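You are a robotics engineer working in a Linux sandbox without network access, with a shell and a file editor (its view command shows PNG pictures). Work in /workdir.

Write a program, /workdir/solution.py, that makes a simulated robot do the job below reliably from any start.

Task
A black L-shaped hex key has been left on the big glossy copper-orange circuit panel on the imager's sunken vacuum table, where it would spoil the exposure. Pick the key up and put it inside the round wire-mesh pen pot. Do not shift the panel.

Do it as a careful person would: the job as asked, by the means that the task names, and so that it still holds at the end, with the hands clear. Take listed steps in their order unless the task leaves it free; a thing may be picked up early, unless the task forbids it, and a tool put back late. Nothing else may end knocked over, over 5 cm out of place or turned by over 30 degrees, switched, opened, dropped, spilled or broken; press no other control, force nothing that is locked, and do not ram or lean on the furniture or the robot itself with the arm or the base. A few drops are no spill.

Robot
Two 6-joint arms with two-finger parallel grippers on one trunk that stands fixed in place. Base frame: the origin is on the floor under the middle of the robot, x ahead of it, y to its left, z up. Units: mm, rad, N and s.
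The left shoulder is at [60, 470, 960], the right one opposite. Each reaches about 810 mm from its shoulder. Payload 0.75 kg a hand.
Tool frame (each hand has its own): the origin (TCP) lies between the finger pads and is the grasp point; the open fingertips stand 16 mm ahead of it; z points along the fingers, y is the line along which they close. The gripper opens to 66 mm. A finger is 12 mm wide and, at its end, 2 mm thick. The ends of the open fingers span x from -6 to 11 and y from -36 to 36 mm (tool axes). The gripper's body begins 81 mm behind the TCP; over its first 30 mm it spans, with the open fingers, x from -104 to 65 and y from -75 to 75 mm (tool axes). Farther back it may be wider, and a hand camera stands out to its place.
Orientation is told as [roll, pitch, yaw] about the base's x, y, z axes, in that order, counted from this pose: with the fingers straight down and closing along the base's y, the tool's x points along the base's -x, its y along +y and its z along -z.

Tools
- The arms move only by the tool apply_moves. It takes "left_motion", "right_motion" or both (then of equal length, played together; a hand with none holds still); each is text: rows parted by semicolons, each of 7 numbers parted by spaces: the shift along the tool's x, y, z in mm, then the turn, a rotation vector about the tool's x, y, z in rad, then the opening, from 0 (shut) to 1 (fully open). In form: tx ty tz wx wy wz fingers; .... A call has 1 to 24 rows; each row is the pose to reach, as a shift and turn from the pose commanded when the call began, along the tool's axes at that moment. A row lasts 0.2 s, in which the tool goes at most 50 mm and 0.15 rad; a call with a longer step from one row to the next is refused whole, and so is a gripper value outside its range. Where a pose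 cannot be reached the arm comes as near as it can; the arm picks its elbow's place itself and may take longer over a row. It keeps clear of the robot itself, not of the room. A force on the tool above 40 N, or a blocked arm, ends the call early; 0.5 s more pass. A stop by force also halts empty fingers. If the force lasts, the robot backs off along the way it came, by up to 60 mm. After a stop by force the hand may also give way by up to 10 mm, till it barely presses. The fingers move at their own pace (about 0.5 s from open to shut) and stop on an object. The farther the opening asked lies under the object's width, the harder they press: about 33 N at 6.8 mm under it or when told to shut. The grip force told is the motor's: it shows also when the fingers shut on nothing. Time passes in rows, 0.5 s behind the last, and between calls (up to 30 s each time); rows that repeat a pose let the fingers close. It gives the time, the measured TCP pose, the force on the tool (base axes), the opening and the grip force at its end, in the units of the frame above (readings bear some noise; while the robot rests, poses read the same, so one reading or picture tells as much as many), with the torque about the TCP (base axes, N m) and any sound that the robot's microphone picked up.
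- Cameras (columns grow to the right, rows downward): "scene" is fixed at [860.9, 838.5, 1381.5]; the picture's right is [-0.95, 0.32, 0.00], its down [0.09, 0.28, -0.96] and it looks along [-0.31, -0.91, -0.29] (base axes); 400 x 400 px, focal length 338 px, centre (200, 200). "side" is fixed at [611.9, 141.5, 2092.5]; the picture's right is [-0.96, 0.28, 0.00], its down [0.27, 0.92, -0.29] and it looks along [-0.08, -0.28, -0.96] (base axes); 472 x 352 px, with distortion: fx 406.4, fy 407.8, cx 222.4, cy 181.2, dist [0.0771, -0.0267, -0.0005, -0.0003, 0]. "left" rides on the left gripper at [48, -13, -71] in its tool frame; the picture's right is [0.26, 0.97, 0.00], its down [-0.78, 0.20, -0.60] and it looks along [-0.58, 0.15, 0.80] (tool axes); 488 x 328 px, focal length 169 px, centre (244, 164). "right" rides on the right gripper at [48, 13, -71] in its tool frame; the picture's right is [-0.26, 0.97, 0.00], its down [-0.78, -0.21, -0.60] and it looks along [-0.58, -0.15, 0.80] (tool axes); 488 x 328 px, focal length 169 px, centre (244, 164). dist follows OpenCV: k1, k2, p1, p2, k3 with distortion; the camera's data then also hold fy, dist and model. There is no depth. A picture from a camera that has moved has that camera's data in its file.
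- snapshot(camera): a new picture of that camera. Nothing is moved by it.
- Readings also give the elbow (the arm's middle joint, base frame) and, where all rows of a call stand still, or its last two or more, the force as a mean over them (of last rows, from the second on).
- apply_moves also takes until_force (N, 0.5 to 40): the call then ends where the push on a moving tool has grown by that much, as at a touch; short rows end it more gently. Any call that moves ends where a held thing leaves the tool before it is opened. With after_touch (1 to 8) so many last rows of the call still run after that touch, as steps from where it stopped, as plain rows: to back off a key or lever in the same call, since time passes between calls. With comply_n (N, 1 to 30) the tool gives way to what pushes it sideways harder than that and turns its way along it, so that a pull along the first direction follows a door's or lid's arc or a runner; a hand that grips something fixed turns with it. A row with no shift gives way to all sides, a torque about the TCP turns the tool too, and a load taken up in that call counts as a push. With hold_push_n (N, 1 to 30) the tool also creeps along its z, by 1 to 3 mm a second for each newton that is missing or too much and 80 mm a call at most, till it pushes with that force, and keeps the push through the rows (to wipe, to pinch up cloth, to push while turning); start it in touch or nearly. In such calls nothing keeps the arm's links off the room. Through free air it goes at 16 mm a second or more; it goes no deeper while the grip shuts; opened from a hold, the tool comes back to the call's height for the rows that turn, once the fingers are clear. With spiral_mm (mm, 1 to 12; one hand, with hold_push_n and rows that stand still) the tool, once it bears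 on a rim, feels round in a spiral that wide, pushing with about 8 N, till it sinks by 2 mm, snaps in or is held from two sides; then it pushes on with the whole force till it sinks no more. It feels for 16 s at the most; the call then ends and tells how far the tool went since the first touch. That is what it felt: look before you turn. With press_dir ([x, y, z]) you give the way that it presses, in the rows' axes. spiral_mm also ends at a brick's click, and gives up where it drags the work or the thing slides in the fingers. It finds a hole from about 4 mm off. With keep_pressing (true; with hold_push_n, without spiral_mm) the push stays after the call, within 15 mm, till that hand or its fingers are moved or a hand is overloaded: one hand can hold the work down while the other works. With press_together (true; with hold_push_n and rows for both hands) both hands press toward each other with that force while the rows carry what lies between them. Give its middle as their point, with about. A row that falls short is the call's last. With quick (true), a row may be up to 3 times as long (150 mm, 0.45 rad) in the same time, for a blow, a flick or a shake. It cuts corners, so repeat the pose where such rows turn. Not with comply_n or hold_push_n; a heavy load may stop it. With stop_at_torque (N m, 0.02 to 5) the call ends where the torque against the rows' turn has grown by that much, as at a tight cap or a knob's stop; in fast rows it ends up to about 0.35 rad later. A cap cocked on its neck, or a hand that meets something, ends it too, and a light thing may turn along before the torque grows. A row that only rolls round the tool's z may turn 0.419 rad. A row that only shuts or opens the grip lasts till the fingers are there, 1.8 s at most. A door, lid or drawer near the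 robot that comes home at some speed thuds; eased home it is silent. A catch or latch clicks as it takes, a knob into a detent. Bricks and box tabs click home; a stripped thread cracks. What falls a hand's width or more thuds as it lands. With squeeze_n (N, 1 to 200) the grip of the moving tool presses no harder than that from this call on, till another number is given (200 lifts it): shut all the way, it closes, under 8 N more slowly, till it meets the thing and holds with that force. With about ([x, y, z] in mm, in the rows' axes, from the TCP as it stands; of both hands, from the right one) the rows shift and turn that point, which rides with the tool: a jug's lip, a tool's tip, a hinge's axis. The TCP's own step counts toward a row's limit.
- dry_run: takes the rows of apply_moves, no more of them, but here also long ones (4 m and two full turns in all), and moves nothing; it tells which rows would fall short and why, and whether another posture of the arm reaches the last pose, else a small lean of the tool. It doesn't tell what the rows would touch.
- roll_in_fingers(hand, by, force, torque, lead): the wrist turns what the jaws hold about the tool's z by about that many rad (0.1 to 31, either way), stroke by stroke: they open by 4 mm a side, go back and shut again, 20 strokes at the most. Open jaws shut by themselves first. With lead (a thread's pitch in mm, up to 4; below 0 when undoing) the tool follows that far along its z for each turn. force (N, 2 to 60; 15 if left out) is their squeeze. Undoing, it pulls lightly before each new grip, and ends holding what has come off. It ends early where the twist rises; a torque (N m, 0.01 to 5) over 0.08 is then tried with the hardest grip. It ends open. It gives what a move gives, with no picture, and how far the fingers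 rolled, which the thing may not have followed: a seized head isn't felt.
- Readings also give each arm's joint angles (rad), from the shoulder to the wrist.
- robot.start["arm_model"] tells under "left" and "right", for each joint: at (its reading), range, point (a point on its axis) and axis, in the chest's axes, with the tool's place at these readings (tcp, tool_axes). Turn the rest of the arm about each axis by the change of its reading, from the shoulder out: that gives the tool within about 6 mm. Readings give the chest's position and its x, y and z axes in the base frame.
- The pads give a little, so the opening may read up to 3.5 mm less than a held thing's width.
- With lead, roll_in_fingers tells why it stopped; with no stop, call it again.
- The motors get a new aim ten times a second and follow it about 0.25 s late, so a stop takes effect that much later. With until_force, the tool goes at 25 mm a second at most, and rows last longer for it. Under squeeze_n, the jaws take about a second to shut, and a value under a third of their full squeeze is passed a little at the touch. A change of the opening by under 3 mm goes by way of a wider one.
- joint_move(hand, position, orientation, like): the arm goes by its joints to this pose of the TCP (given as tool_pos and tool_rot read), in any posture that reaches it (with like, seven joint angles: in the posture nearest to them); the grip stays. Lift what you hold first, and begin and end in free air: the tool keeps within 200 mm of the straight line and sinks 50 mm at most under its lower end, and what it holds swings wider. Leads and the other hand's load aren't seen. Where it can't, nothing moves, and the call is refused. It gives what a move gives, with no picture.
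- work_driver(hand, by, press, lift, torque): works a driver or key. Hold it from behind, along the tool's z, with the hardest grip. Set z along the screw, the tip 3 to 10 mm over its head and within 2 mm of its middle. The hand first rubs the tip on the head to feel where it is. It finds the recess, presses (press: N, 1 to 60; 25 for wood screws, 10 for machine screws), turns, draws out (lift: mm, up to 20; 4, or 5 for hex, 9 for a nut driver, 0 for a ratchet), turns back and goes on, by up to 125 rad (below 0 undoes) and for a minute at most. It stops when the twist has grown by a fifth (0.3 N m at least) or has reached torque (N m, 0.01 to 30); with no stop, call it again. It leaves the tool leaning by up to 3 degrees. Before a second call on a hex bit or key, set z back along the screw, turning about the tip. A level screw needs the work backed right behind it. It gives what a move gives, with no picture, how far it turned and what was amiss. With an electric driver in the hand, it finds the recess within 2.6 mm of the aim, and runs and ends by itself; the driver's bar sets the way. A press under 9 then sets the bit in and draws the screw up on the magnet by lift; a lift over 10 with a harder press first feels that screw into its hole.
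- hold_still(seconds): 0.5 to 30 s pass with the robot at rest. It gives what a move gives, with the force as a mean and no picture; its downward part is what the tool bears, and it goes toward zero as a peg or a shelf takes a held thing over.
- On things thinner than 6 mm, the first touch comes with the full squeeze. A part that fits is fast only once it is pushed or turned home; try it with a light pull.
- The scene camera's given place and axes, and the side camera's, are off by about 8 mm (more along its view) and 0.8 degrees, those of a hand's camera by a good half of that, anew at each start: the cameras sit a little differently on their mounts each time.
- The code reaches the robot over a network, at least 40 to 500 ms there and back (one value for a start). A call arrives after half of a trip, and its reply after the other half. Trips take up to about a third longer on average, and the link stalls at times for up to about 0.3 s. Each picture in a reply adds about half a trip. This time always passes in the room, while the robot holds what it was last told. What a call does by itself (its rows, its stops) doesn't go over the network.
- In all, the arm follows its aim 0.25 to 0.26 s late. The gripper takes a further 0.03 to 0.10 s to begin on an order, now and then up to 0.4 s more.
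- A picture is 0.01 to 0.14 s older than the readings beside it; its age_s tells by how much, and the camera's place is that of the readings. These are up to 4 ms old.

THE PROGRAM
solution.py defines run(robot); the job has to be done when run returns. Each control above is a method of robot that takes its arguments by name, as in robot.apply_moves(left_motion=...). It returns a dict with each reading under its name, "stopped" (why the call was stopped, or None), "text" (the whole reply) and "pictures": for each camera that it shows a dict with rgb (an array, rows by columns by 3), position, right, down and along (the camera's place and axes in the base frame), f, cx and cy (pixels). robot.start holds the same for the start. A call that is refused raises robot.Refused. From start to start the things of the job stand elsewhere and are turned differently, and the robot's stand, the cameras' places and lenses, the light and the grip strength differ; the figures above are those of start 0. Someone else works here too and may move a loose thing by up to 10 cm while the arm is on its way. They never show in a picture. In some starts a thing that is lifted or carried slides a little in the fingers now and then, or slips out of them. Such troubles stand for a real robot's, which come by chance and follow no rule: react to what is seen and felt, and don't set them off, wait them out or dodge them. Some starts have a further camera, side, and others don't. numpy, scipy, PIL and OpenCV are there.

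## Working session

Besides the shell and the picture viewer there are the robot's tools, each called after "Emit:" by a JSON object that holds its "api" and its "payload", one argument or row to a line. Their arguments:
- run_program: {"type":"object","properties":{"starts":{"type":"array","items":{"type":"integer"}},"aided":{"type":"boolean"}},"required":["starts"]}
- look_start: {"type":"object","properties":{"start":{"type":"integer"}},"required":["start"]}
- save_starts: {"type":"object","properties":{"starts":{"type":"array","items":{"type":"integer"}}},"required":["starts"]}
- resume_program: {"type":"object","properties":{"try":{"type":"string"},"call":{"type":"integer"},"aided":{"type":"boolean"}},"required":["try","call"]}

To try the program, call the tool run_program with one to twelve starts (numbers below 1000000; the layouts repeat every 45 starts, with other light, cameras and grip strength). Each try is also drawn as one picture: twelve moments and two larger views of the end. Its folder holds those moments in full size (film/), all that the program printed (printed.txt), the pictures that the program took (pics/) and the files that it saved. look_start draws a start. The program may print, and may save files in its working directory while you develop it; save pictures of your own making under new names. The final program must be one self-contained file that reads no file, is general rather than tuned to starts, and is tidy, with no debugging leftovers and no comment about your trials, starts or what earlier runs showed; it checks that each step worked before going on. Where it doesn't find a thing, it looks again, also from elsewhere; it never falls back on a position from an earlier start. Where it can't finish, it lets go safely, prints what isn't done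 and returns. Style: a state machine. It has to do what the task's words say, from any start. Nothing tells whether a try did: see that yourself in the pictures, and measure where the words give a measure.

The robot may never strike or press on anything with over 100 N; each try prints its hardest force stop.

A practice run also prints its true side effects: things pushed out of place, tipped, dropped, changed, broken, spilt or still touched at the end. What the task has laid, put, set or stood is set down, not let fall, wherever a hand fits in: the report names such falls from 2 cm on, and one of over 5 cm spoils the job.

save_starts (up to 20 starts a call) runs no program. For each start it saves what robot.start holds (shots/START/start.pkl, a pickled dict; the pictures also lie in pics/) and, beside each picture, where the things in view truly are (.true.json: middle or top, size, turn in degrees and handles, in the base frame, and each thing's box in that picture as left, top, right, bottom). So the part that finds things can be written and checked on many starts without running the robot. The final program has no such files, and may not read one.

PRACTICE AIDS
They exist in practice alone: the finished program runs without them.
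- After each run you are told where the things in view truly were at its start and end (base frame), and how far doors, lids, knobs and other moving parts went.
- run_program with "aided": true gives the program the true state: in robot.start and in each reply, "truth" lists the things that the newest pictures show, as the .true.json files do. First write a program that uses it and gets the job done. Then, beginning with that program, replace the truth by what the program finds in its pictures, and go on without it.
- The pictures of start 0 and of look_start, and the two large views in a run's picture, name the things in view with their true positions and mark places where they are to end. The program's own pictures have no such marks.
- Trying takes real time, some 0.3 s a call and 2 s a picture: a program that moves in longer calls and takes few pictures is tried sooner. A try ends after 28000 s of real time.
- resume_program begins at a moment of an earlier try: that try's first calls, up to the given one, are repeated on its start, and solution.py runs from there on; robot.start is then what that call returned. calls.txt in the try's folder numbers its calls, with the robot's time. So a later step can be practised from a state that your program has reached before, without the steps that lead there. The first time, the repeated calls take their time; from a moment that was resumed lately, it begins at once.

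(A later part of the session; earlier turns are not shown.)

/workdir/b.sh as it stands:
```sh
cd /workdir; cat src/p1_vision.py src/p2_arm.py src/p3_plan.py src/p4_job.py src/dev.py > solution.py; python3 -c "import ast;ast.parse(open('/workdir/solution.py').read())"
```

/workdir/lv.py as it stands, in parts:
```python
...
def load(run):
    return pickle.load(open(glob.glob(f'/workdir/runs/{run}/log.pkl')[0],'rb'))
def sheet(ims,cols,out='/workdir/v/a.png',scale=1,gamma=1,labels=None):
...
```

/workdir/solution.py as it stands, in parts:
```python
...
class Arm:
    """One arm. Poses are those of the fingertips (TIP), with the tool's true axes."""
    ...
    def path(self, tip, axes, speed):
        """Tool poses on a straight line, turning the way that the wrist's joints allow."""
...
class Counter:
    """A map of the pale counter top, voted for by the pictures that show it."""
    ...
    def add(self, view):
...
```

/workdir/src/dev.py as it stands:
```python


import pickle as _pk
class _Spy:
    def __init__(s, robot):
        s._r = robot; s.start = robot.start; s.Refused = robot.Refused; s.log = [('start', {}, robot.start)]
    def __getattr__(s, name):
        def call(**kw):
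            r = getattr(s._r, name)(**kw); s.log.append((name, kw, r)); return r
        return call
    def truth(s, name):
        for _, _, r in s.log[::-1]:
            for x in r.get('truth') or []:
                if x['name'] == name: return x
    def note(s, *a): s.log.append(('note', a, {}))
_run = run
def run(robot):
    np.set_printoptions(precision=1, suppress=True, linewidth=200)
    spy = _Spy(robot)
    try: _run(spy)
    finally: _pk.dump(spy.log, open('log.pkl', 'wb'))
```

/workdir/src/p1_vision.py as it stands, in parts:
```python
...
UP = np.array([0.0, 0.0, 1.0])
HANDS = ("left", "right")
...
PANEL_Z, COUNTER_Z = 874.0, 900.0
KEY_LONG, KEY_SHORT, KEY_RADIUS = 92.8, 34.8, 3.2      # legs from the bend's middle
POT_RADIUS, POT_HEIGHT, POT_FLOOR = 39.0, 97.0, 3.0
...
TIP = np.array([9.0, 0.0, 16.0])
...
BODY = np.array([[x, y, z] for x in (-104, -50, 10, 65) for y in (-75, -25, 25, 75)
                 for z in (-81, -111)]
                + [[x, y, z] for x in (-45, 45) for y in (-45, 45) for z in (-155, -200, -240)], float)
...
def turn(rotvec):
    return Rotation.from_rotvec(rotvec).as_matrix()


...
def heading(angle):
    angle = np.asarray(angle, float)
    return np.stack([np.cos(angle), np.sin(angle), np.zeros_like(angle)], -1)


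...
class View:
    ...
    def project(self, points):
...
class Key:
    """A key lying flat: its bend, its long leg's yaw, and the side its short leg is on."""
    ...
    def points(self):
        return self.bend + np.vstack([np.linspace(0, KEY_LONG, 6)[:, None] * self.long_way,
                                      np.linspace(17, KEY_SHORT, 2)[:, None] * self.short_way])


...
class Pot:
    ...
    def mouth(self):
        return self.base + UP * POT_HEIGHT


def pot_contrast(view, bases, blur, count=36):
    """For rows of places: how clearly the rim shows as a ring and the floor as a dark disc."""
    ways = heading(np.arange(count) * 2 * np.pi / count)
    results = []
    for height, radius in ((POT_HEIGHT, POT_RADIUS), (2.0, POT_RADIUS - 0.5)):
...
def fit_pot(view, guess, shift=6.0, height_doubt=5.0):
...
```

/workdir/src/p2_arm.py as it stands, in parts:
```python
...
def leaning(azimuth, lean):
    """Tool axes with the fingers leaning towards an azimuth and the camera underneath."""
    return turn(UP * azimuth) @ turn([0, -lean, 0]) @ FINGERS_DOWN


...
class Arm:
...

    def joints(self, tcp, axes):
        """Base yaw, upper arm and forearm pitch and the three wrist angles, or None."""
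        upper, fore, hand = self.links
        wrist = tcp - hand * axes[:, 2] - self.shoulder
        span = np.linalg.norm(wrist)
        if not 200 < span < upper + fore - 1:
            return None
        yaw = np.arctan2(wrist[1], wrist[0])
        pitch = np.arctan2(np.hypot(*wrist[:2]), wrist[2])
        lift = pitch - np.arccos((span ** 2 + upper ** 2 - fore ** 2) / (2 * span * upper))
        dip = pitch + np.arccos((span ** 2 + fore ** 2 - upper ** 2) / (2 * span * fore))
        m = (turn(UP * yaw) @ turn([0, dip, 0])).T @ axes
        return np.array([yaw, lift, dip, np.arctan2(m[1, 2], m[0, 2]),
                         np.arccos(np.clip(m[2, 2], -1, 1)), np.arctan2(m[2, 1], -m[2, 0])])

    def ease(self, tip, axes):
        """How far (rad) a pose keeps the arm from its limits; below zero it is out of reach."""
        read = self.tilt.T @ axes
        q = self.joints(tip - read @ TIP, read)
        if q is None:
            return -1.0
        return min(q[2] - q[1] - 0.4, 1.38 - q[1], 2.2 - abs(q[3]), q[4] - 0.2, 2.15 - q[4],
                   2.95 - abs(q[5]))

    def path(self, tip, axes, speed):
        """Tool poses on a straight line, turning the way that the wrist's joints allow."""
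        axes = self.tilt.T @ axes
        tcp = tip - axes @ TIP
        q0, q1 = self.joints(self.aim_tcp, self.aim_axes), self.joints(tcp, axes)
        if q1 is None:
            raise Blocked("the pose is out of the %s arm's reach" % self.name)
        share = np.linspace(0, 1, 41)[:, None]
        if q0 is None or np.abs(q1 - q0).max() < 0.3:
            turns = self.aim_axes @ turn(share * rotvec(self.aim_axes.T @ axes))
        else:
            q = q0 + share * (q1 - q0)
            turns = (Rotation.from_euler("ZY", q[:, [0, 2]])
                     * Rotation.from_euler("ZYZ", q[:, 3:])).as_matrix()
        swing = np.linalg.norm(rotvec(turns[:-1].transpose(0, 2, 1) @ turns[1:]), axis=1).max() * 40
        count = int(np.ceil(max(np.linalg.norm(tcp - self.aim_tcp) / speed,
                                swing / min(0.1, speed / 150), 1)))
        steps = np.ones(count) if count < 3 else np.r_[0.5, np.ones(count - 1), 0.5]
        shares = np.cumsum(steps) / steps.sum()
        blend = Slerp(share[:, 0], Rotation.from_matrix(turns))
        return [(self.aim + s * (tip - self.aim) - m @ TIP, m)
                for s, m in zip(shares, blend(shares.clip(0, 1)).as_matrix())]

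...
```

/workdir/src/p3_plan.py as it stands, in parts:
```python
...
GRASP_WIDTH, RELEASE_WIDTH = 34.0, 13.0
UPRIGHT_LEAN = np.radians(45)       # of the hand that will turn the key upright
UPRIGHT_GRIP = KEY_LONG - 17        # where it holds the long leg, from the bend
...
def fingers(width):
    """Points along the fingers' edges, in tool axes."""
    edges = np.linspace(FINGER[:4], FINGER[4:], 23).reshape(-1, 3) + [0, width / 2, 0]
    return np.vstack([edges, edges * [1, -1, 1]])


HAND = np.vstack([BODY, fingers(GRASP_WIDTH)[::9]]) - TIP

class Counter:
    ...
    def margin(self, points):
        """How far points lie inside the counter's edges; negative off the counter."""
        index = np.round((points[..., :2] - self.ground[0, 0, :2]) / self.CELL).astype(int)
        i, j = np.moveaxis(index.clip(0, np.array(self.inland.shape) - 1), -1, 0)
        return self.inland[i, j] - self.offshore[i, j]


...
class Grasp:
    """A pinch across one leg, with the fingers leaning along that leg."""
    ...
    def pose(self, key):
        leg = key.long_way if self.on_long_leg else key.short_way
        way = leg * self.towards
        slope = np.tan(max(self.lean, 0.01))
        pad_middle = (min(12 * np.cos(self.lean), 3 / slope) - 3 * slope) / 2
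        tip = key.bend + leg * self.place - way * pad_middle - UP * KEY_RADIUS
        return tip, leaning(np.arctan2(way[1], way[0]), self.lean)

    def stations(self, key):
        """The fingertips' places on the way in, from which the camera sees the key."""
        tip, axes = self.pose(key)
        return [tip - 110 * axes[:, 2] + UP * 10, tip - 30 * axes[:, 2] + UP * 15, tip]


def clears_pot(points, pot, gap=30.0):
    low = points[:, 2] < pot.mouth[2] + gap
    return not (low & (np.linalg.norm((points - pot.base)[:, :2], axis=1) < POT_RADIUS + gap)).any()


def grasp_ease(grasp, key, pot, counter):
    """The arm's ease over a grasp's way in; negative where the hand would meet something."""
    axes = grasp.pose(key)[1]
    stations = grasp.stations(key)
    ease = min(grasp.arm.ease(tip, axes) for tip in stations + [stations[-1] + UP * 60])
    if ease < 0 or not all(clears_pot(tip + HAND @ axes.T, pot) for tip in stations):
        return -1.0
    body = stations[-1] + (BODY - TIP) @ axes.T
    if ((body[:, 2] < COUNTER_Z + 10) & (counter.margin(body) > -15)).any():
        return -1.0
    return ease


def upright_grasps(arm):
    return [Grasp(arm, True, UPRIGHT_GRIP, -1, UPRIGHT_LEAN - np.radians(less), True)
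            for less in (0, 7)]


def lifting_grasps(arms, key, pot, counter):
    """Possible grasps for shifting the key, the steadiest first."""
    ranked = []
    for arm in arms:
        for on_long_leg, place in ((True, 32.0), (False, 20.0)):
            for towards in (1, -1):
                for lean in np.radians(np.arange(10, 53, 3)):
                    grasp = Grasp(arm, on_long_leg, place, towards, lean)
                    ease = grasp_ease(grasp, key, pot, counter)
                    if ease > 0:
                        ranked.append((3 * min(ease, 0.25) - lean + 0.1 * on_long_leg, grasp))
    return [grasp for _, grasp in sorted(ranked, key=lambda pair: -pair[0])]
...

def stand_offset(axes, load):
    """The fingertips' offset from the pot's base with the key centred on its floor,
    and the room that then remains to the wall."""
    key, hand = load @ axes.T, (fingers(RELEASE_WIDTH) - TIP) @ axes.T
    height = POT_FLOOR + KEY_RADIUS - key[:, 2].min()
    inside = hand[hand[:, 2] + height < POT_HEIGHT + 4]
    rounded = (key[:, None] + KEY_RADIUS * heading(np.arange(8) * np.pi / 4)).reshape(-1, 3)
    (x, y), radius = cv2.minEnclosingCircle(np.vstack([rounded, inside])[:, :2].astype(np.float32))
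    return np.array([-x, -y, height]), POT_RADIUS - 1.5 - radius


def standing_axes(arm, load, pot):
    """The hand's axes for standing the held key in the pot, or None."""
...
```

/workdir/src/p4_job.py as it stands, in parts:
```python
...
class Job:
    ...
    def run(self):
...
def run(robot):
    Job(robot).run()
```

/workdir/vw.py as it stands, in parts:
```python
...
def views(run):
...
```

```bash
cd /workdir && cat > d3.py <<'EOF'
import sys,time,json,glob; sys.path.insert(0,'.')
from vw import *
import solution as S
for run in('006_start6','006_start12','006_start0','006_start1'):
    V=views(run); C=S.Counter()
    for e in V:
        if e.get('kind')=='sview': C.add(e['v'])
    tr={}
    for e in V: tr.update(e['truth'])
    T=np.array(tr['cordless mouse']['centre'][:2])+[315,495]
    top=C.inland>0; X=C.ground[:,0,0]; Y=C.ground[0,:,1]
    def runs(m,A): 
        d=np.diff(np.r_[0,m.astype(int),0]); return [(A[a],A[b-1]) for a,b in zip(np.where(d>0)[0],np.where(d<0)[0])]
    print(run,T,[ (y,runs(top[:,np.abs(Y-T[1]-y).argmin()],X-T[0])) for y in(-100,100,550)], [(x,runs(top[np.abs(X-T[0]-x).argmin()],Y-T[1])) for x in(-100,)], tr['circuit panel'])
    L=load(run); print([ (round(r['t']),x['centre'],x['yaw']) for n,a,r in L if r.get('truth') for x in r['truth'] if x['name']=='large hex key' and x['centre'][2]<880][::4])
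r=type('R',(),{})(); r.start=L[0][2]; print(S.Arm(r,'left').links)
for n in range(30):
    d=json.load(open(glob.glob(f'/workdir/shots/{n}/pics/*scene.true.json')[0]))
    d=d if isinstance(d,list) else d.get('things',d)
    t={x['name']:x for x in d}
    T=np.array(t['cordless mouse']['centre'][:2])+[315,495] if 'cordless mouse' in t else np.array([0,0])
    print(n,T,np.array(t['large hex key']['centre'][:2])-T,np.array(t['pen pot']['centre'][:2])-T,end=' | ')
EOF
python3 d3.py 2>&1 | sed 's/np.float64//g'
```

```text
006_start6 [ 713. -275.] [(-100, [((-413.0), (-303.0))]), (100, [((-413.0), (-303.0))]), (550, [((-403.0), (157.0))])] [(-100, [((-245.0), (-175.0)), ((325.0), (720.0))])] {'name': 'circuit panel', 'centre': [692.0, -329.0, 874.0], 'size': [457.0, 533.0, 2.0], 'yaw': -90.0, 'tilt': 0, 'foot_top_z': [873.0, 875.0]}
Traceback (most recent call last):
  File "/workdir/d3.py", line 15, in <module>
    L=load(run); print([ (round(r['t']),x['centre'],x['yaw']) for n,a,r in L if r.get('truth') for x in r['truth'] if x['name']=='large hex key' and x['centre'][2]<880][::4])
                                ~^^^^^
KeyError: 't'
```

```bash
cd /workdir && sed -i "s/(round(r\['t'\]),/(round(r.get('t',0)),/" d3.py && python3 d3.py 2>&1 | sed 's/np.float64//g; s/, .size.*//'
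```

```text
006_start6 [ 713. -275.] [(-100, [((-413.0), (-303.0))]), (100, [((-413.0), (-303.0))]), (550, [((-403.0), (157.0))])] [(-100, [((-245.0), (-175.0)), ((325.0), (720.0))])] {'name': 'circuit panel', 'centre': [692.0, -329.0, 874.0]
[(0, [547.0, -199.0, 878.0], -90.0), (6, [547.0, -199.0, 878.0], -90.0), (12, [547.0, -199.0, 878.0], -90.0), (0, [547.0, -199.0, 878.0], -90.0), (0, [547.0, -199.0, 878.0], -90.0), (0, [547.0, -199.0, 878.0], -90.0), (30, [547.0, -199.0, 878.0], -90.0), (33, [483.0, -151.0, 878.0], -90.0), (37, [483.0, -151.0, 878.0], -90.0), (40, [483.0, -151.0, 878.0], -90.0), (45, [484.0, -151.0, 878.0], -90.0), (50, [484.0, -151.0, 878.0], -90.0)]
006_start12 [ 763. -225.] [(-100, [((-413.0), (-303.0))]), (100, [((-408.0), (-303.0))]), (550, [((-408.0), (132.0))])] [(-100, [((-395.0), (-335.0)), ((330.0), (720.0))])] {'name': 'circuit panel', 'centre': [741.0, -255.0, 874.0]
[(0, [597.0, -125.0, 878.0], -90.0), (7, [597.0, -125.0, 878.0], -90.0), (14, [597.0, -125.0, 878.0], -90.0), (0, [597.0, -125.0, 878.0], -90.0), (0, [597.0, -125.0, 878.0], -90.0)]
006_start0 [ 763. -275.] [(-100, [((-408.0), (-303.0))]), (100, [((-413.0), (-303.0))]), (550, [((-413.0), (132.0))])] [(-100, [((-185.0), (-125.0)), ((325.0), (720.0))])] {'name': 'circuit panel', 'centre': [794.0, -260.0, 873.0]
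[(0, [650.0, -130.0, 877.0], -90.0), (0, [650.0, -130.0, 877.0], -90.0), (12, [650.0, -130.0, 877.0], -90.0), (0, [650.0, -130.0, 877.0], -90.0), (21, [650.0, -130.0, 877.0], -90.0), (28, [650.0, -130.0, 877.0], -90.0), (0, [650.0, -130.0, 877.0], -90.0), (36, [650.0, -130.0, 877.0], -90.0), (39, [650.0, -130.0, 877.0], -90.0)]
006_start1 [ 663. -275.] [(-100, [((-403.0), (-298.0))]), (100, [((-353.0), (-298.0))]), (550, [((-403.0), (-238.0)), ((-158.0), (157.0))])] [(-100, [((325.0), (720.0))])] {'name': 'circuit panel', 'centre': [726.0, -260.0, 873.0]
[(0, [582.0, -130.0, 877.0], -90.0), (0, [582.0, -130.0, 877.0], -90.0), (13, [582.0, -130.0, 877.0], -90.0), (0, [582.0, -130.0, 877.0], -90.0), (23, [582.0, -130.0, 877.0], -90.0), (31, [638.0, -94.0, 877.0], -100.0), (35, [640.0, -93.0, 877.0], -100.0), (42, [640.0, -93.0, 877.0], -100.0), (50, [640.0, -93.0, 877.0], -100.0), (0, [640.0, -93.0, 877.0], -100.0), (59, [640.0, -93.0, 877.0], -100.0), (0, [640.0, -93.0, 877.0], -100.0)]
[305.85164704 300.03468133 199.71214285]
0 [ 763. -275.] [-113.  145.] [-268.  464.] | 1 [ 663. -275.] [-81. 145.] [-223.  487.] | 2 [0 0] [ 645. -130.] [444. 126.] | 3 [ 763. -275.] [-101.  145.] [-269.  379.] | 4 [ 763. -225.] [-166.   63.] [-191.  415.] | 5 [0 0] [ 551. -130.] [508.  82.] | 6 [0 0] [ 547. -199.] [472. 134.] | 7 [0 0] [ 647. -118.] [631. 131.] | 8 [0 0] [610. -80.] [548. 138.] | 9 [ 763. -275.] [-166.   96.] [-243.  489.] | 10 [0 0] [ 647. -180.] [629. 181.] | 11 [0 0] [ 497. -214.] [340. 215.] | 12 [0 0] [ 597. -125.] [475. 125.] | 13 [0 0] [ 603. -130.] [575. 139.] | 14 [0 0] [ 597. -196.] [447. 128.] | 15 [ 763. -275.] [-160.  145.] [-211.  453.] | 16 [ 763. -275.] [-83. 145.] [-188.  450.] | 17 [ 813. -225.] [-166.   78.] [-335.  537.] | 18 [ 763. -275.] [-166.   82.]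 [-348.  364.] | 19 [ 763. -275.] [-88. 145.] [-351.  435.] | 20 [ 763. -225.] [-162.  145.] [-161.  442.] | 21 [ 763. -225.] [-118.  145.] [-313.  552.] | 22 [ 713. -225.] [-166.   72.] [-365.  372.] | 23 [ 763. -275.] [-78. 145.] [-257.  357.] | 24 [0 0] [ 619. -130.] [380.  71.] | 25 [ 763. -275.] [-161.  145.] [-319.  459.] | 26 [663. -75.] [-166.   80.] [-184.  478.] | 27 [ 763. -225.] [-166.  110.] [-237.  520.] | 28 [ 713. -225.] [-166.  101.] [-326.  489.] | 29 [ 713. -225.] [-91. 145.] [-272.  377.] | 
```

```bash
cd /workdir && python3 - <<'EOF'
import re
s=open('src/p2_arm.py').read()
a=s.index('    def joints(self'); b=s.index('    def path(self')
s=s[:a]+'''    def joints(self, tcp, axes):
        """Base yaw, upper arm and forearm pitch and the three wrist angles; NaN out of reach."""
        upper, fore, hand = self.links
        x, y, z = axes.T
        wrist = tcp - hand * z - self.shoulder
        span = np.linalg.norm(wrist, axis=-1)
        span = np.where((200 < span) & (span < upper + fore - 1), span, np.nan)
        yaw = np.arctan2(wrist[..., 1], wrist[..., 0])
        pitch = np.arccos(wrist[..., 2] / span)
        lift = pitch - np.arccos((span ** 2 + upper ** 2 - fore ** 2) / (2 * span * upper))
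        dip = pitch + np.arccos((span ** 2 + fore ** 2 - upper ** 2) / (2 * span * fore))
        sin, cos = np.sin(dip)[..., None], np.cos(dip)[..., None]
        ahead, below = heading(yaw) * sin + UP * cos, heading(yaw) * cos - UP * sin
        return np.stack([yaw, lift, dip, np.arctan2(heading(yaw + np.pi / 2) @ z, below @ z),
                         np.arccos((ahead @ z).clip(-1, 1)), np.arctan2(ahead @ y, -ahead @ x)], -1)

    def ease(self, tip, axes):
        """How far (rad) poses keep the arm from its limits; below zero they are out of reach."""
        read = self.tilt.T @ axes
        q = np.moveaxis(self.joints(tip - read @ TIP, read), -1, 0)
        spare = np.min([q[2] - q[1] - 0.4, 1.38 - q[1], 2.2 - abs(q[3]), q[4] - 0.2, 2.15 - q[4],
                        2.95 - abs(q[5])], axis=0)
        return np.nan_to_num(spare, nan=-1.0)

'''+s[b:]
s=s.replace("        if q1 is None:\n","        if np.isnan(q1).any():\n").replace("if q0 is None or np.abs","if np.isnan(q0).any() or np.abs")
open('src/p2_arm.py','w').write(s)

s=open('src/p1_vision.py').read()
s=s.replace('''        return self.bend + np.vstack([np.linspace(0, KEY_LONG, 6)[:, None] * self.long_way,
                                      np.linspace(17, KEY_SHORT, 2)[:, None] * self.short_way])''','''        legs = np.vstack([np.linspace(0, KEY_LONG, 6)[:, None] * self.long_way,
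                          np.linspace(17, KEY_SHORT, 2)[:, None] * self.short_way])
        return self.bend[..., None, :] + legs''')
s=s.replace('''        return self.base + UP * POT_HEIGHT
''','''        return self.base + UP * POT_HEIGHT

    def gap(self, points):
        """The least distance from the pot to each set of points."""
        aside = np.linalg.norm((points - self.base)[..., :2], axis=-1) - POT_RADIUS
        return np.hypot(aside.clip(0), (points[..., 2] - self.mouth[2]).clip(0)).min(-1)
''')
open('src/p1_vision.py','w').write(s)

s=open('src/p3_plan.py').read()
a=s.index('    def stations(self, key)'); b=s.index('def stand_offset')
s=s[:a]+'''    def stations(self, key):
        """The fingertips' places on the way in, from which the camera sees the key."""
        tip, axes = self.pose(key)
        return [tip - 70 * axes[:, 2] + UP * 35, tip - 30 * axes[:, 2] + UP * 15, tip]

    def comfort(self, key, pot, counter):
        """From 1 where reach and room are ample to 0 where the hand cannot get to the key."""
        tip, axes = self.pose(key)
        way = np.stack(self.stations(key) + [tip + UP * 60])
        ease = self.arm.ease(way, axes).min(0)
        gap = pot.gap(way[..., None, :] + HAND @ axes.T).min(0)
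        body = tip[..., None, :] + (BODY - TIP) @ axes.T
        headroom = np.maximum(body[..., 2] - COUNTER_Z, -counter.margin(body) - 5).min(-1)
        return np.min([ease / 0.35, (gap - 12) / 40, (headroom - 8) / 12], axis=0).clip(-1, 1)


def upright_grasps(arm):
    return [Grasp(arm, True, UPRIGHT_GRIP, -1, UPRIGHT_LEAN + np.radians(more), True)
            for more in (0, -6, 5)]


def lifting_grasps(arms):
    return [Grasp(arm, on_long_leg, place, towards, lean) for arm in arms
            for on_long_leg, place in ((True, 32.0), (False, 20.0)) for towards in (1, -1)
            for lean in np.radians(np.arange(10, 53, 3))]


def relay_places(key, taker, pot, counter):
    """For each turn of the key, the places on the counter from which the taker can turn it
    upright, with their comfort."""
    spots = counter.ground[::2, ::2].reshape(-1, 3) + UP * KEY_RADIUS
    spots = spots[(counter.margin(spots) > 10) & (np.linalg.norm(spots - pot.base, axis=1) < 500)]
    for swing in np.radians(np.arange(-180, 180, 10)):
        laid = Key(spots, key.yaw + swing, key.side)
        comfort = np.minimum((counter.margin(laid.points()).min(-1) - 5) / 30,
                             (pot.gap(laid.points()) - 25) / 30)
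        for slack in (-0.08, 0.08):
            laid.bend, comfort = laid.bend[comfort > 0], comfort[comfort > 0]
            askew = replace(laid, yaw=laid.yaw + slack)
            comfort = np.minimum(comfort, upright_grasps(taker)[0].comfort(askew, pot, counter))
        if (comfort > 0).any():
            yield replace(laid, bend=laid.bend[comfort > 0]), comfort[comfort > 0]


def plan_relay(grasps, key, taker, pot, counter):
    """The best of these grasps and the key as it is to be laid for the taker, or None."""
    places = list(relay_places(key, taker, pot, counter))
    best, best_worth = None, -np.inf
    for grasp in grasps:
        at_start = grasp.comfort(key, pot, counter)
        for laid, comfort in places if at_start > 0 else ():
            swing, shift = laid.yaw - key.yaw, laid.bend - key.bend
            comfort = np.minimum(comfort, at_start)
            for share in (0.33, 0.67, 1.0):
                carried = Key(laid.bend - (1 - share) * shift * [1, 1, 0],
                              key.yaw + share * swing, key.side)
                comfort = np.minimum(comfort, grasp.comfort(carried, pot, counter))
            worth = (np.log(comfort.clip(1e-9)) - 0.4 * grasp.lean - 0.05 * abs(swing)
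                     - np.linalg.norm(shift, axis=1) / 2000)
            if comfort.max() > 0 and worth.max() > best_worth:
                best, best_worth = (grasp, replace(laid, bend=laid.bend[worth.argmax()])), worth.max()
                plan_relay.comfort = comfort[worth.argmax()]
    return best


'''+s[b:]
open('src/p3_plan.py','w').write(s)
EOF
bash b.sh
cat > study.py <<'EOF'
import sys,time,json,glob,pickle; import numpy as np
import solution as S
from solution import *
from multiprocessing import Pool
r=type('R',(),{})(); r.start=pickle.load(open('shots/0/start.pkl','rb'))
arms=[S.Arm(r,n) for n in HANDS]
def layout(n):
    d=json.load(open(glob.glob(f'/workdir/shots/{n}/pics/*scene.true.json')[0]))
    d=d if isinstance(d,list) else d.get('things',d); t={x['name']:x for x in d}
    k=np.array(t['large hex key']['centre']); p=np.array(t['pen pot']['centre'])
    if 'cordless mouse' in t: T=np.array(t['cordless mouse']['centre'][:2])+[315,495]
    else: T=np.array([max(x for x in(663,713,763,813) if k[0]-x>=-167), min(y for y in(-275,-225,-175,-125,-75) if k[1]-y<=146)])
    return k,p,T
def counter(T,p):
    C=Counter(); g=C.ground[...,:2]-T
    top=(g[...,0]>-413)&(g[...,1]<720)&((g[...,0]<-303)|(g[...,1]>325))&(np.linalg.norm(C.ground[...,:2]-p[:2]-[15,0],axis=-1)>55)
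    top=top.astype(np.uint8)
    C.inland = distance_transform_edt(np.pad(top, 1))[1:-1, 1:-1] * C.CELL; C.offshore = distance_transform_edt(1 - top) * C.CELL
    return C
def one(a):
    n,seed=a; k,p,T=layout(n); rng=np.random.default_rng(seed*100+n); yaw=np.pi/2
    if seed%3==1:
        k=k+heading(rng.uniform(0,7))*rng.uniform(50,100); yaw+=rng.uniform(-.4,.4)
        k[0]=max(k[0],T[0]-250); k[1]=min(k[1],T[1]+200)
    if seed%3==2:
        for _ in range(99):
            q=p+heading(rng.uniform(0,7))*rng.uniform(50,100)
            if q[0]-T[0]>-370 and (q[1]-T[1]>365 or q[0]-T[0]<-343): p=q;break
    key=Key(k-heading(yaw)*44.8-heading(yaw-np.pi/2)*15.8,yaw,-1); pot=Pot(p-[0,0,49.]); C=counter(T,p)
    taker=min(arms,key=lambda a:np.linalg.norm(a.shoulder-p)); t=time.time()
    plan=plan_relay(lifting_grasps(arms),key,taker,pot,C); t=time.time()-t
    pick=max(g.comfort(key,pot,C) for g in lifting_grasps(arms))
    g=upright_grasps(taker)[0]; tip,ax=g.pose(key); st=standing_axes(taker,(key.points()-tip)@ax,pot)
    if plan is None: return n,seed,None,'pick %.2f'%pick,k.round(),p.round(),round(np.degrees(yaw)),st is not None
    g,l=plan
    return n,seed,round(plan_relay.comfort,2),g.arm.name[0]+('L' if g.on_long_leg else 'S')+'%+d %.0f'%(g.towards,np.degrees(g.lean)),l.bend[:2],round(np.degrees(l.yaw)),round(t,1),st is not None
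if __name__=='__main__':
    with Pool(8) as P:
        for x in P.map(one,[(n,0) for n in range(30)]): print(*x)
        R=P.map(one,[(n,s) for n in range(30) for s in(1,2,4,5,7,8)])
    print('bad',len(R))
    for x in R:
        if x[2] is None or x[2]<0.2 or not x[-1]: print(*x)
EOF
nproc; time OMP_NUM_THREADS=1 python3 study.py
```

```text
2
Still running in the background as job /tmp/bash_jobs.1000/d514836d9bd1 (pid 1913).
```

```bash
cd /workdir && cat /tmp/bash_jobs.1000/d514836d9bd1/stdout /tmp/bash_jobs.1000/d514836d9bd1/stderr; kill -- -$(cat /tmp/bash_jobs.1000/d514836d9bd1/pid); OMP_NUM_THREADS=1 timeout 100 python3 -c "
import cProfile,pstats,study
cProfile.run('print(study.one((12,0)))','/tmp/p')
pstats.Stats('/tmp/p').sort_stats('cumtime').print_stats(14)" | cut -c1-150
```

```text
2
(12, 0, np.float64(0.67), 'rS+1 25', array([ 400., -190.]), 100, 13.3, True)
Wed Dec 23 18:57:08 2026    /tmp/p

         1205958 function calls (1205696 primitive calls) in 13.936 seconds

   Ordered by: cumulative time
   List reduced from 291 to 14 due to restriction <14>

   ncalls  tottime  percall  cumtime  percall filename:lineno(function)
        1    0.000    0.000   13.936   13.936 {built-in method builtins.exec}
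        1    0.001    0.001   13.936   13.936 <string>:1(<module>)
        1    0.000    0.000   13.934   13.934 /workdir/study.py:20(one)
        1    0.045    0.045   13.277   13.277 /workdir/solution.py:668(plan_relay)
     1872    2.319    0.001   13.164    0.007 /workdir/solution.py:629(comfort)
     1908    2.921    0.002    8.400    0.004 /workdir/solution.py:356(gap)
    27387    3.121    0.000    3.121    0.000 {method 'reduce' of 'numpy.ufunc' objects}
     7272    0.108    0.000    1.521    0.000 /workdir/solution.py:479(ease)
       27    0.004    0.000    1.303    0.048 /workdir/solution.py:651(relay_places)
     7429    0.528    0.000    1.132    0.000 /workdir/solution.py:463(joints)
     1909    0.741    0.000    1.127    0.001 /workdir/solution.py:599(margin)
        1    0.015    0.015    0.621    0.621 /workdir/solution.py:700(standing_axes)
     5710    0.003    0.000    0.575    0.000 {built-in method builtins.min}
```

```bash
cd /workdir && python3 - <<'EOF'
s=open('src/p3_plan.py').read()
a=s.index('def plan_relay'); b=s.index('def stand_offset')
s=s[:a]+'''def plan_relay(grasps, key, taker, pot, counter):
    """The best of these grasps and the key as it is to be laid for the taker, or None."""
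    places = list(relay_places(key, taker, pot, counter))
    best, best_worth = None, 0.0
    for grasp in sorted(grasps, key=lambda grasp: grasp.lean):
        at_start = grasp.comfort(key, pot, counter)
        for laid, comfort in places:
            swing, shifts = laid.yaw - key.yaw, laid.bend - key.bend
            thrift = np.exp(-0.4 * grasp.lean - 0.05 * abs(swing) - np.linalg.norm(shifts, axis=1) / 2000)
            worth = np.minimum(comfort, at_start) * thrift
            for share in (1.0, 0.67, 0.33):
                live = worth > best_worth
                if live.any():
                    carried = Key(laid.bend[live] - (1 - share) * shifts[live] * [1, 1, 0],
                                  key.yaw + share * swing, key.side)
                    worth[live] = np.minimum(worth[live], thrift[live] * grasp.comfort(carried, pot, counter))
            if worth.max() > best_worth:
                best, best_worth = (grasp, replace(laid, bend=laid.bend[worth.argmax()])), worth.max()
                plan_relay.comfort = best_worth / thrift[worth.argmax()]
    return best


'''+s[b:]
s=s.replace("fingers(GRASP_WIDTH)[::9]","fingers(GRASP_WIDTH)[::23]")
s=s.replace("        way = np.stack(self.stations(key) + [tip + UP * 60])\n        ease = self.arm.ease(way, axes).min(0)\n        gap = pot.gap(way[..., None, :] + HAND @ axes.T).min(0)\n",
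"        way = np.stack(self.stations(key) + [tip + UP * 60])\n        ease = self.arm.ease(way, axes).min(0)\n        hand = HAND @ axes.T\n        gap = pot.gap(way[:3, ..., None, :] + hand[hand[:, 2] < 175]).min(0)\n")
open('src/p3_plan.py','w').write(s)
s=open('src/p1_vision.py').read()
s=s.replace('''        aside = np.linalg.norm((points - self.base)[..., :2], axis=-1) - POT_RADIUS
        return np.hypot(aside.clip(0), (points[..., 2] - self.mouth[2]).clip(0)).min(-1)''','''        x, y, z = np.moveaxis(points - self.mouth, -1, 0)
        return np.sqrt(((np.sqrt(x * x + y * y) - POT_RADIUS).clip(0) ** 2 + z.clip(0) ** 2).min(-1))''')
open('src/p1_vision.py','w').write(s)
EOF
bash b.sh; sed -i 's/Pool(8)/Pool(2)/' study.py; export OMP_NUM_THREADS=1; timeout 100 python3 -c "
import study
for n in (12,17,26): print(study.one((n,0)))" && time timeout 500 python3 study.py
```

```text
(12, 0, np.float64(0.67), 'rS+1 25', array([ 400., -190.]), 100, 0.9, True)
(17, 0, np.float64(1.0), 'rS+1 40', array([ 440., -110.]), 90, 0.5, True)
(26, 0, np.float64(1.0), 'rS+1 34', array([290., -40.]), 80, 0.7, True)
0 0 1.0 rS+1 43 [ 390. -160.] 90 0.6 True
1 0 1.0 rS+1 25 [ 290. -230.] 90 0.7 True
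2 0 0.67 rS+1 37 [ 400. -190.] 100 0.8 True
3 0 0.67 rS+1 43 [ 400. -200.] 100 0.8 True
4 0 0.99 rS+1 22 [ 390. -160.] 90 0.7 True
5 0 1.0 rS+1 16 [ 340. -200.] 90 0.8 True
6 0 1.0 rS+1 10 [ 340. -200.] 90 0.7 True
7 0 1.0 rS+1 43 [ 440. -110.] 90 0.6 False
8 0 0.99 rS+1 40 [ 390. -150.] 90 0.7 True
9 0 1.0 rS+1 22 [ 390. -160.] 90 0.5 True
10 0 1.0 rS+1 34 [ 440. -110.] 90 0.5 True
11 0 1.0 rL+1 10 [ 290. -230.] 90 0.7 True
12 0 0.67 rS+1 25 [ 400. -190.] 100 0.9 True
13 0 1.0 rS+1 31 [ 390. -160.] 90 0.6 True
14 0 0.67 rS+1 16 [ 400. -200.] 100 0.9 True
15 0 1.0 rS+1 31 [ 390. -160.] 90 0.6 True
16 0 0.92 rS+1 49 [ 390. -160.] 90 0.6 True
17 0 1.0 rS+1 40 [ 440. -110.] 90 0.4 True
18 0 0.45 rS+1 13 [ 400. -220.] 110 1.3 True
19 0 0.84 rS+1 49 [ 390. -170.] 90 0.6 True
20 0 1.0 rS+1 40 [ 390. -120.] 90 0.6 True
21 0 0.91 rS+1 49 [ 390. -120.] 90 0.6 True
22 0 1.0 rS+1 13 [ 340. -200.] 90 0.8 True
23 0 0.67 rS+1 49 [ 390. -200.] 100 0.8 True
24 0 0.33 rS+1 28 [ 400. -230.] 110 1.2 True
25 0 1.0 rS+1 31 [ 390. -160.] 90 0.5 True
26 0 1.0 rS+1 34 [290. -40.] 80 0.7 True
27 0 1.0 rS+1 31 [ 390. -160.] 90 0.5 True
28 0 1.0 rS+1 16 [ 340. -170.] 90 0.7 True
29 0 1.0 rS+1 46 [ 340. -180.] 90 0.8 True
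bad 180
3 4 None pick -1.00 [693. -75. 877.] [494. 104. 949.] 80 True
4 8 0.99 rS+1 22 [ 390. -160.] 90 0.6 False
5 5 1.0 rS+1 16 [ 340. -170.] 90 0.7 False
7 1 1.0 rS+1 28 [ 440. -110.] 90 0.6 False
7 4 0.39 rS+1 52 [460. -90.] 112 0.6 False
7 7 1.0 rS+1 25 [ 440. -110.] 89 0.6 False
8 1 None pick -0.76 [ 688. -103.  877.] [548. 138. 949.] 72 True
10 2 1.0 rS+1 34 [ 440. -110.] 90 0.5 False
15 8 1.0 rS+1 31 [ 390. -160.] 90 0.7 False
16 1 None pick -1.00 [713. -75. 877.] [575. 175. 949.] 111 True
16 2 0.92 rS+1 49 [ 390. -160.] 90 0.5 False
16 4 None pick -1.00 [ 754. -129.  877.] [575. 175. 949.] 79 True
16 7 None pick -1.00 [ 768. -166.  877.] [575. 175. 949.] 99 True
16 8 0.92 rS+1 49 [ 390. -160.] 90 0.7 False
19 1 None pick -1.00 [754. -95. 877.] [412. 160. 949.] 105 True
19 4 None pick -1.00 [751. -84. 877.] [412. 160. 949.] 88 True
20 2 1.0 rS+1 40 [ 390. -120.] 90 0.6 False
20 8 1.0 rS+1 40 [ 390. -120.] 90 0.7 False
21 4 None pick -1.00 [662. -25. 877.] [450. 327. 949.] 79 True
23 7 None pick -0.33 [666. -75. 877.] [506.  82. 950.] 76 True
24 7 None pick -0.08 [694. -75. 877.] [380.  71. 949.] 97 True
real	1m56.022s
user	3m36.350s
sys	0m11.790s
```

```bash
cd /workdir && cat > d4.py <<'EOF'
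from study import *
np.set_printoptions(precision=2,suppress=True)
arm=arms[0]; key=Key(np.zeros(3),np.pi/2,-1); pot=Pot(np.array([631,131,900.]))
for gl,grip in((45,76),(39,76),(33,76),(45,80),(39,80)):
  g=Grasp(arm,True,grip,-1,np.radians(gl)); tip,ax=g.pose(key); load=(key.points()-tip)@ax
  for lean in(35,45,50,55,60,65):
    shape=leaning(0,-np.radians(lean)); off,room=stand_offset(shape,load)
    best=(-9,)
    for az in np.radians(np.arange(0,360,10)):
        spin=turn(UP*az); axes,t=spin@shape,pot.base+spin@off; above=t+UP*132
        e=[float(arm.ease(p,axes)) for p in(t,above,above+spin[:,0]*55)]
        if min(e)>best[0]: best=(min(e),np.degrees(az),np.array(e),arm.joints(above-axes@TIP,axes))
    print(gl,grip,lean,off,round(room,1),*best[1:])
print(r.start['arm_model']['left']['range'])
EOF
python3 d4.py
```

```text
45 76 35 [-25.2   -5.48  80.49] 3.8 0.0 [-1. -1. -1.] [-0.47   nan   nan   nan   nan   nan]
45 76 45 [-21.36  -3.46  82.2 ] -1.8 0.0 [-1. -1. -1.] [-0.45   nan   nan   nan   nan   nan]
45 76 50 [-21.26  -1.92  82.19] -6.8 160.0 [0.26 0.04 0.17] [-0.59  0.85  1.29  0.21  1.    2.87]
45 76 55 [-25.18  -0.    81.6 ] -15.2 160.0 [0.22 0.14 0.25] [-0.59  0.78  1.39  0.27  0.82  2.81]
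45 76 60 [-26.67  -0.    80.44] -21.2 170.0 [0.29 0.27 0.51] [-0.65  0.78  1.45  0.59  0.79  2.45]
45 76 65 [-23.82  -0.    78.71] -24.0 119.99999999999999 [0.44 0.3  0.6 ] [-0.37  0.8   1.5  -0.88  0.83 -2.13]
39 76 35 [-27.91  -5.29  78.99] 4.6 0.0 [-1. -1. -1.] [-0.47   nan   nan   nan   nan   nan]
39 76 45 [-25.36  -3.46  82.08] 0.1 0.0 [-1. -1. -1.] [-0.45   nan   nan   nan   nan   nan]
39 76 50 [-25.25  -1.92  82.77] -4.5 160.0 [ 0.25 -0.02  0.16] [-0.58  0.88  1.26  0.21  1.03  2.88]
39 76 55 [-27.04  -0.    82.87] -11.1 160.0 [0.23 0.13 0.24] [-0.59  0.8   1.38  0.27  0.83  2.82]
39 76 60 [-30.8   -0.    82.39] -18.4 130.0 [0.27 0.24 0.5 ] [-0.43  0.79  1.44 -0.55  0.78 -2.5 ]
39 76 65 [-27.8   -0.    81.34] -21.2 119.99999999999999 [0.44 0.27 0.58] [-0.37  0.82  1.48 -0.86  0.84 -2.15]
33 76 35 [-27.66  -4.31  76.71] 3.5 0.0 [-1. -1. -1.] [-0.47   nan   nan   nan   nan   nan]
33 76 45 [-31.69  -3.16  81.18] 0.5 0.0 [-1. -1. -1.] [-0.46   nan   nan   nan   nan   nan]
33 76 50 [-29.28  -1.92  82.57] -2.4 160.0 [ 0.24 -0.08  0.16] [-0.58  0.91  1.23  0.2   1.06  2.89]
33 76 55 [-31.14  -0.    83.38] -8.7 160.0 [0.24 0.12 0.23] [-0.59  0.82  1.36  0.26  0.85  2.83]
33 76 60 [-35.1  -0.   83.6] -15.7 130.0 [0.28 0.2  0.5 ] [-0.44  0.82  1.42 -0.54  0.8  -2.52]
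33 76 65 [-31.97  -0.    83.23] -18.4 170.0 [0.25 0.35 0.43] [-0.65  0.76  1.51  0.73  0.68  2.32]
45 80 35 [-23.53  -7.02  84.43] 5.9 0.0 [-1. -1. -1.] [-0.47   nan   nan   nan   nan   nan]
45 80 45 [-18.98  -5.01  86.2 ] 0.7 0.0 [-1. -1. -1.] [-0.45   nan   nan   nan   nan   nan]
45 80 50 [-18.56  -3.46  86.17] -4.1 160.0 [0.26 0.05 0.16] [-0.58  0.83  1.29  0.21  1.01  2.87]
45 80 55 [-19.6   -1.15  85.54] -11.0 130.0 [0.35 0.15 0.52] [-0.43  0.81  1.36 -0.46  0.92 -2.59]
45 80 60 [-26.13  -0.    84.3 ] -21.6 130.0 [0.27 0.27 0.5 ] [-0.43  0.77  1.45 -0.56  0.78 -2.49]
45 80 65 [-23.11  -0.    82.47] -24.5 119.99999999999999 [0.44 0.29 0.6 ] [-0.37  0.8   1.49 -0.87  0.84 -2.14]
39 80 35 [-27.86  -6.16  82.83] 5.6 0.0 [-1. -1. -1.] [-0.47   nan   nan   nan   nan   nan]
39 80 45 [-23.84  -5.29  86.06] 2.6 0.0 [-1. -1. -1.] [-0.45   nan   nan   nan   nan   nan]
39 80 50 [-22.75  -3.46  86.77] -1.8 160.0 [ 0.25 -0.01  0.16] [-0.58  0.87  1.26  0.21  1.03  2.88]
39 80 55 [-22.42  -1.92  86.86] -6.9 160.0 [0.23 0.13 0.24] [-0.59  0.77  1.38  0.27  0.83  2.82]
39 80 60 [-28.33  -0.    86.35] -17.1 130.0 [0.28 0.25 0.5 ] [-0.43  0.79  1.43 -0.55  0.79 -2.5 ]
39 80 65 [-27.29  -0.    85.22] -21.5 170.0 [0.26 0.37 0.43] [-0.66  0.74  1.52  0.74  0.68  2.31]
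[[-3.05433, 3.05433], [-1.81514, 1.22173], [0.0, 0.0], [0.03491, 3.10669], [-3.05433, 3.05433], [-1.8326, 2.19911], [-3.05433, 3.05433]]
```

```bash
cd /workdir && cat > d5.py <<'EOF'
from vw import *
ims=[];lab=[]
for run in('006_start6','006_start12','006_start0','006_start1'):
    for e in views(run):
        if e['cam'] not in HANDS or 'tip' not in e: continue
        t=e['truth'].get('large hex key')
        if not t or t['centre'][2]>880 or e['cam']=='left': continue
        uv=e['v'].project(np.array(t['centre']))
        if not np.isfinite(uv).all(): continue
        u,v=uv.astype(int); im=np.pad(e['v'].rgb.astype('uint8'),((200,200),(200,200),(0,0)))
        h=int(np.clip(75*169/np.linalg.norm(e['v'].position-t['centre']),40,110))
        c=im[v+200-h:v+200+h,u+200-h:u+200+h]
        if c.shape[0]==c.shape[1]==2*h: ims.append(cv2.resize(c,(220,220),interpolation=cv2.INTER_CUBIC)); lab.append('%s %.0f'%(run[9:],e['t']))
sheet(ims[:28],7,labels=lab)
EOF
python3 d5.py
```

```text
(no output)
```

View /workdir/v/a.png

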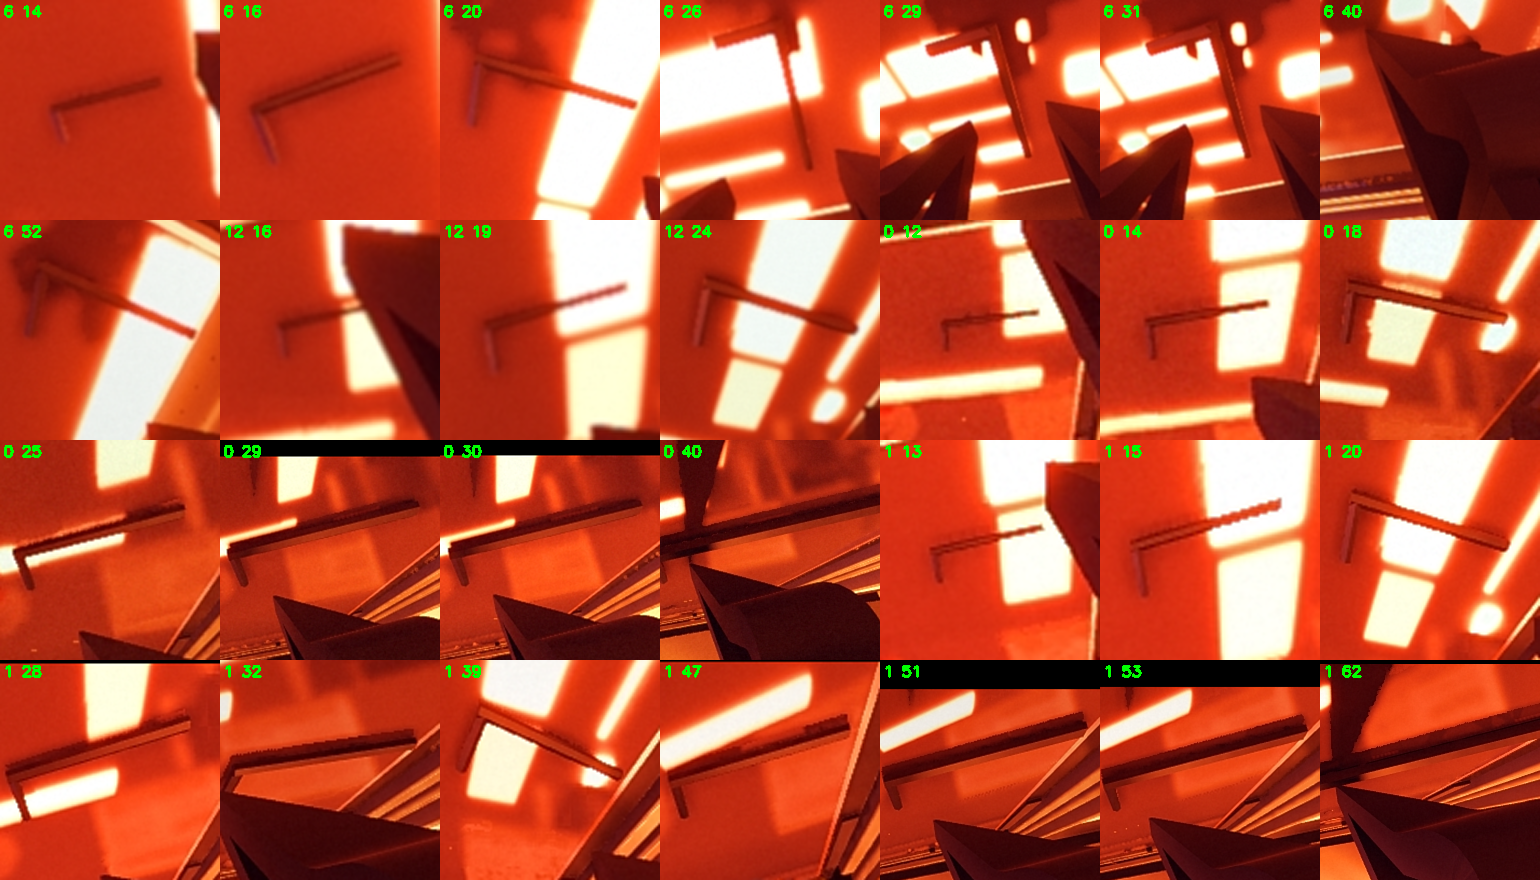

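```bash
cd /workdir && cat > d6.py <<'EOF'
from vw import *
ims=[];lab=[]
for run in('006_start6','006_start12','006_start0','006_start1'):
    for e in views(run):
        if e['cam']!='left' or 'tip' not in e: continue
        t=e['truth'].get('pen pot')
        if not t: continue
        uv=e['v'].project(np.array(t['centre'])+[0,0,15])
        if not np.isfinite(uv).all(): continue
        u,v=uv.astype(int); im=np.pad(e['v'].rgb.astype('uint8'),((200,200),(200,200),(0,0)))
        h=int(np.clip(85*169/np.linalg.norm(e['v'].position-t['centre']),40,130))
        c=im[v+200-h:v+200+h,u+200-h:u+200+h]
        p=fit_pot(e['v'],np.array(t['centre'])-[0,0,49.],6)
        if c.shape[0]==c.shape[1]==2*h: ims.append(cv2.resize(c,(220,220),interpolation=cv2.INTER_CUBIC)); lab.append('%s %.0f %.2f'%(run[9:],e['t'],p.score)); print(lab[-1],(p.base+[0,0,49]-t['centre']).round(),pot_contrast(e['v'],p.base[None],0,60).round(2))
sheet(ims[:28],7,labels=lab)
EOF
python3 d6.py
```

```text
6 4 0.43 [ 1.  3. -1.] [[0.59 0.38]]
6 6 0.53 [ 8.  0. -9.] [[0.66 0.48]]
6 9 0.45 [  9.  -1. -10.] [[0.39 0.62]]
12 5 0.39 [-11.   6.  13.] [[0.45 0.37]]
12 7 0.36 [  2.   5. -10.] [[0.67 0.26]]
12 10 0.36 [-2.  4.  6.] [[0.25 0.68]]
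0 2 0.41 [-5.  1.  2.] [[0.78 0.29]]
0 4 0.41 [ 1.  1. -5.] [[0.5  0.38]]
0 6 0.28 [-4.  1.  3.] [[0.68 0.15]]
0 257 0.49 [-0.  2. -6.] [[0.81 0.38]]
0 260 0.60 [-0.  1. -8.] [[0.85 0.51]]
0 263 0.12 [-1.  4.  2.] [[0.32 0.05]]
0 266 0.35 [-1.  5. -5.] [[0.62 0.26]]
0 276 0.46 [ 0.  5. -8.] [[0.79 0.35]]
0 291 0.31 [-3.  2.  2.] [[0.69 0.18]]
1 2 0.42 [-2.  0.  0.] [[0.57 0.38]]
1 4 0.42 [ 1.  0. -6.] [[0.76 0.3 ]]
1 7 0.58 [ 1. -1. -2.] [[0.57 0.62]]
1 134 0.21 [-16.  -4.  10.] [[0.   0.82]]
1 136 0.16 [37. 16. -2.] [[0.   0.66]]
1 138 0.16 [33. 15. -1.] [[0.   0.66]]
1 149 0.18 [ 0. -7. -3.] [[0.  0.7]]
1 154 0.16 [28. 14. -0.] [[0.   0.65]]
1 163 0.53 [ 0. -2. -2.] [[0.75 0.45]]
1 166 0.57 [ 0. -2. -3.] [[0.85 0.47]]
1 169 0.22 [ 0. -1. -2.] [[0.32 0.19]]
1 172 0.29 [ 0. -1. -3.] [[0.47 0.23]]
1 182 0.45 [-0. -1. -6.] [[0.79 0.34]]
1 196 0.56 [ 1. -2. -2.] [[0.58 0.55]]
```

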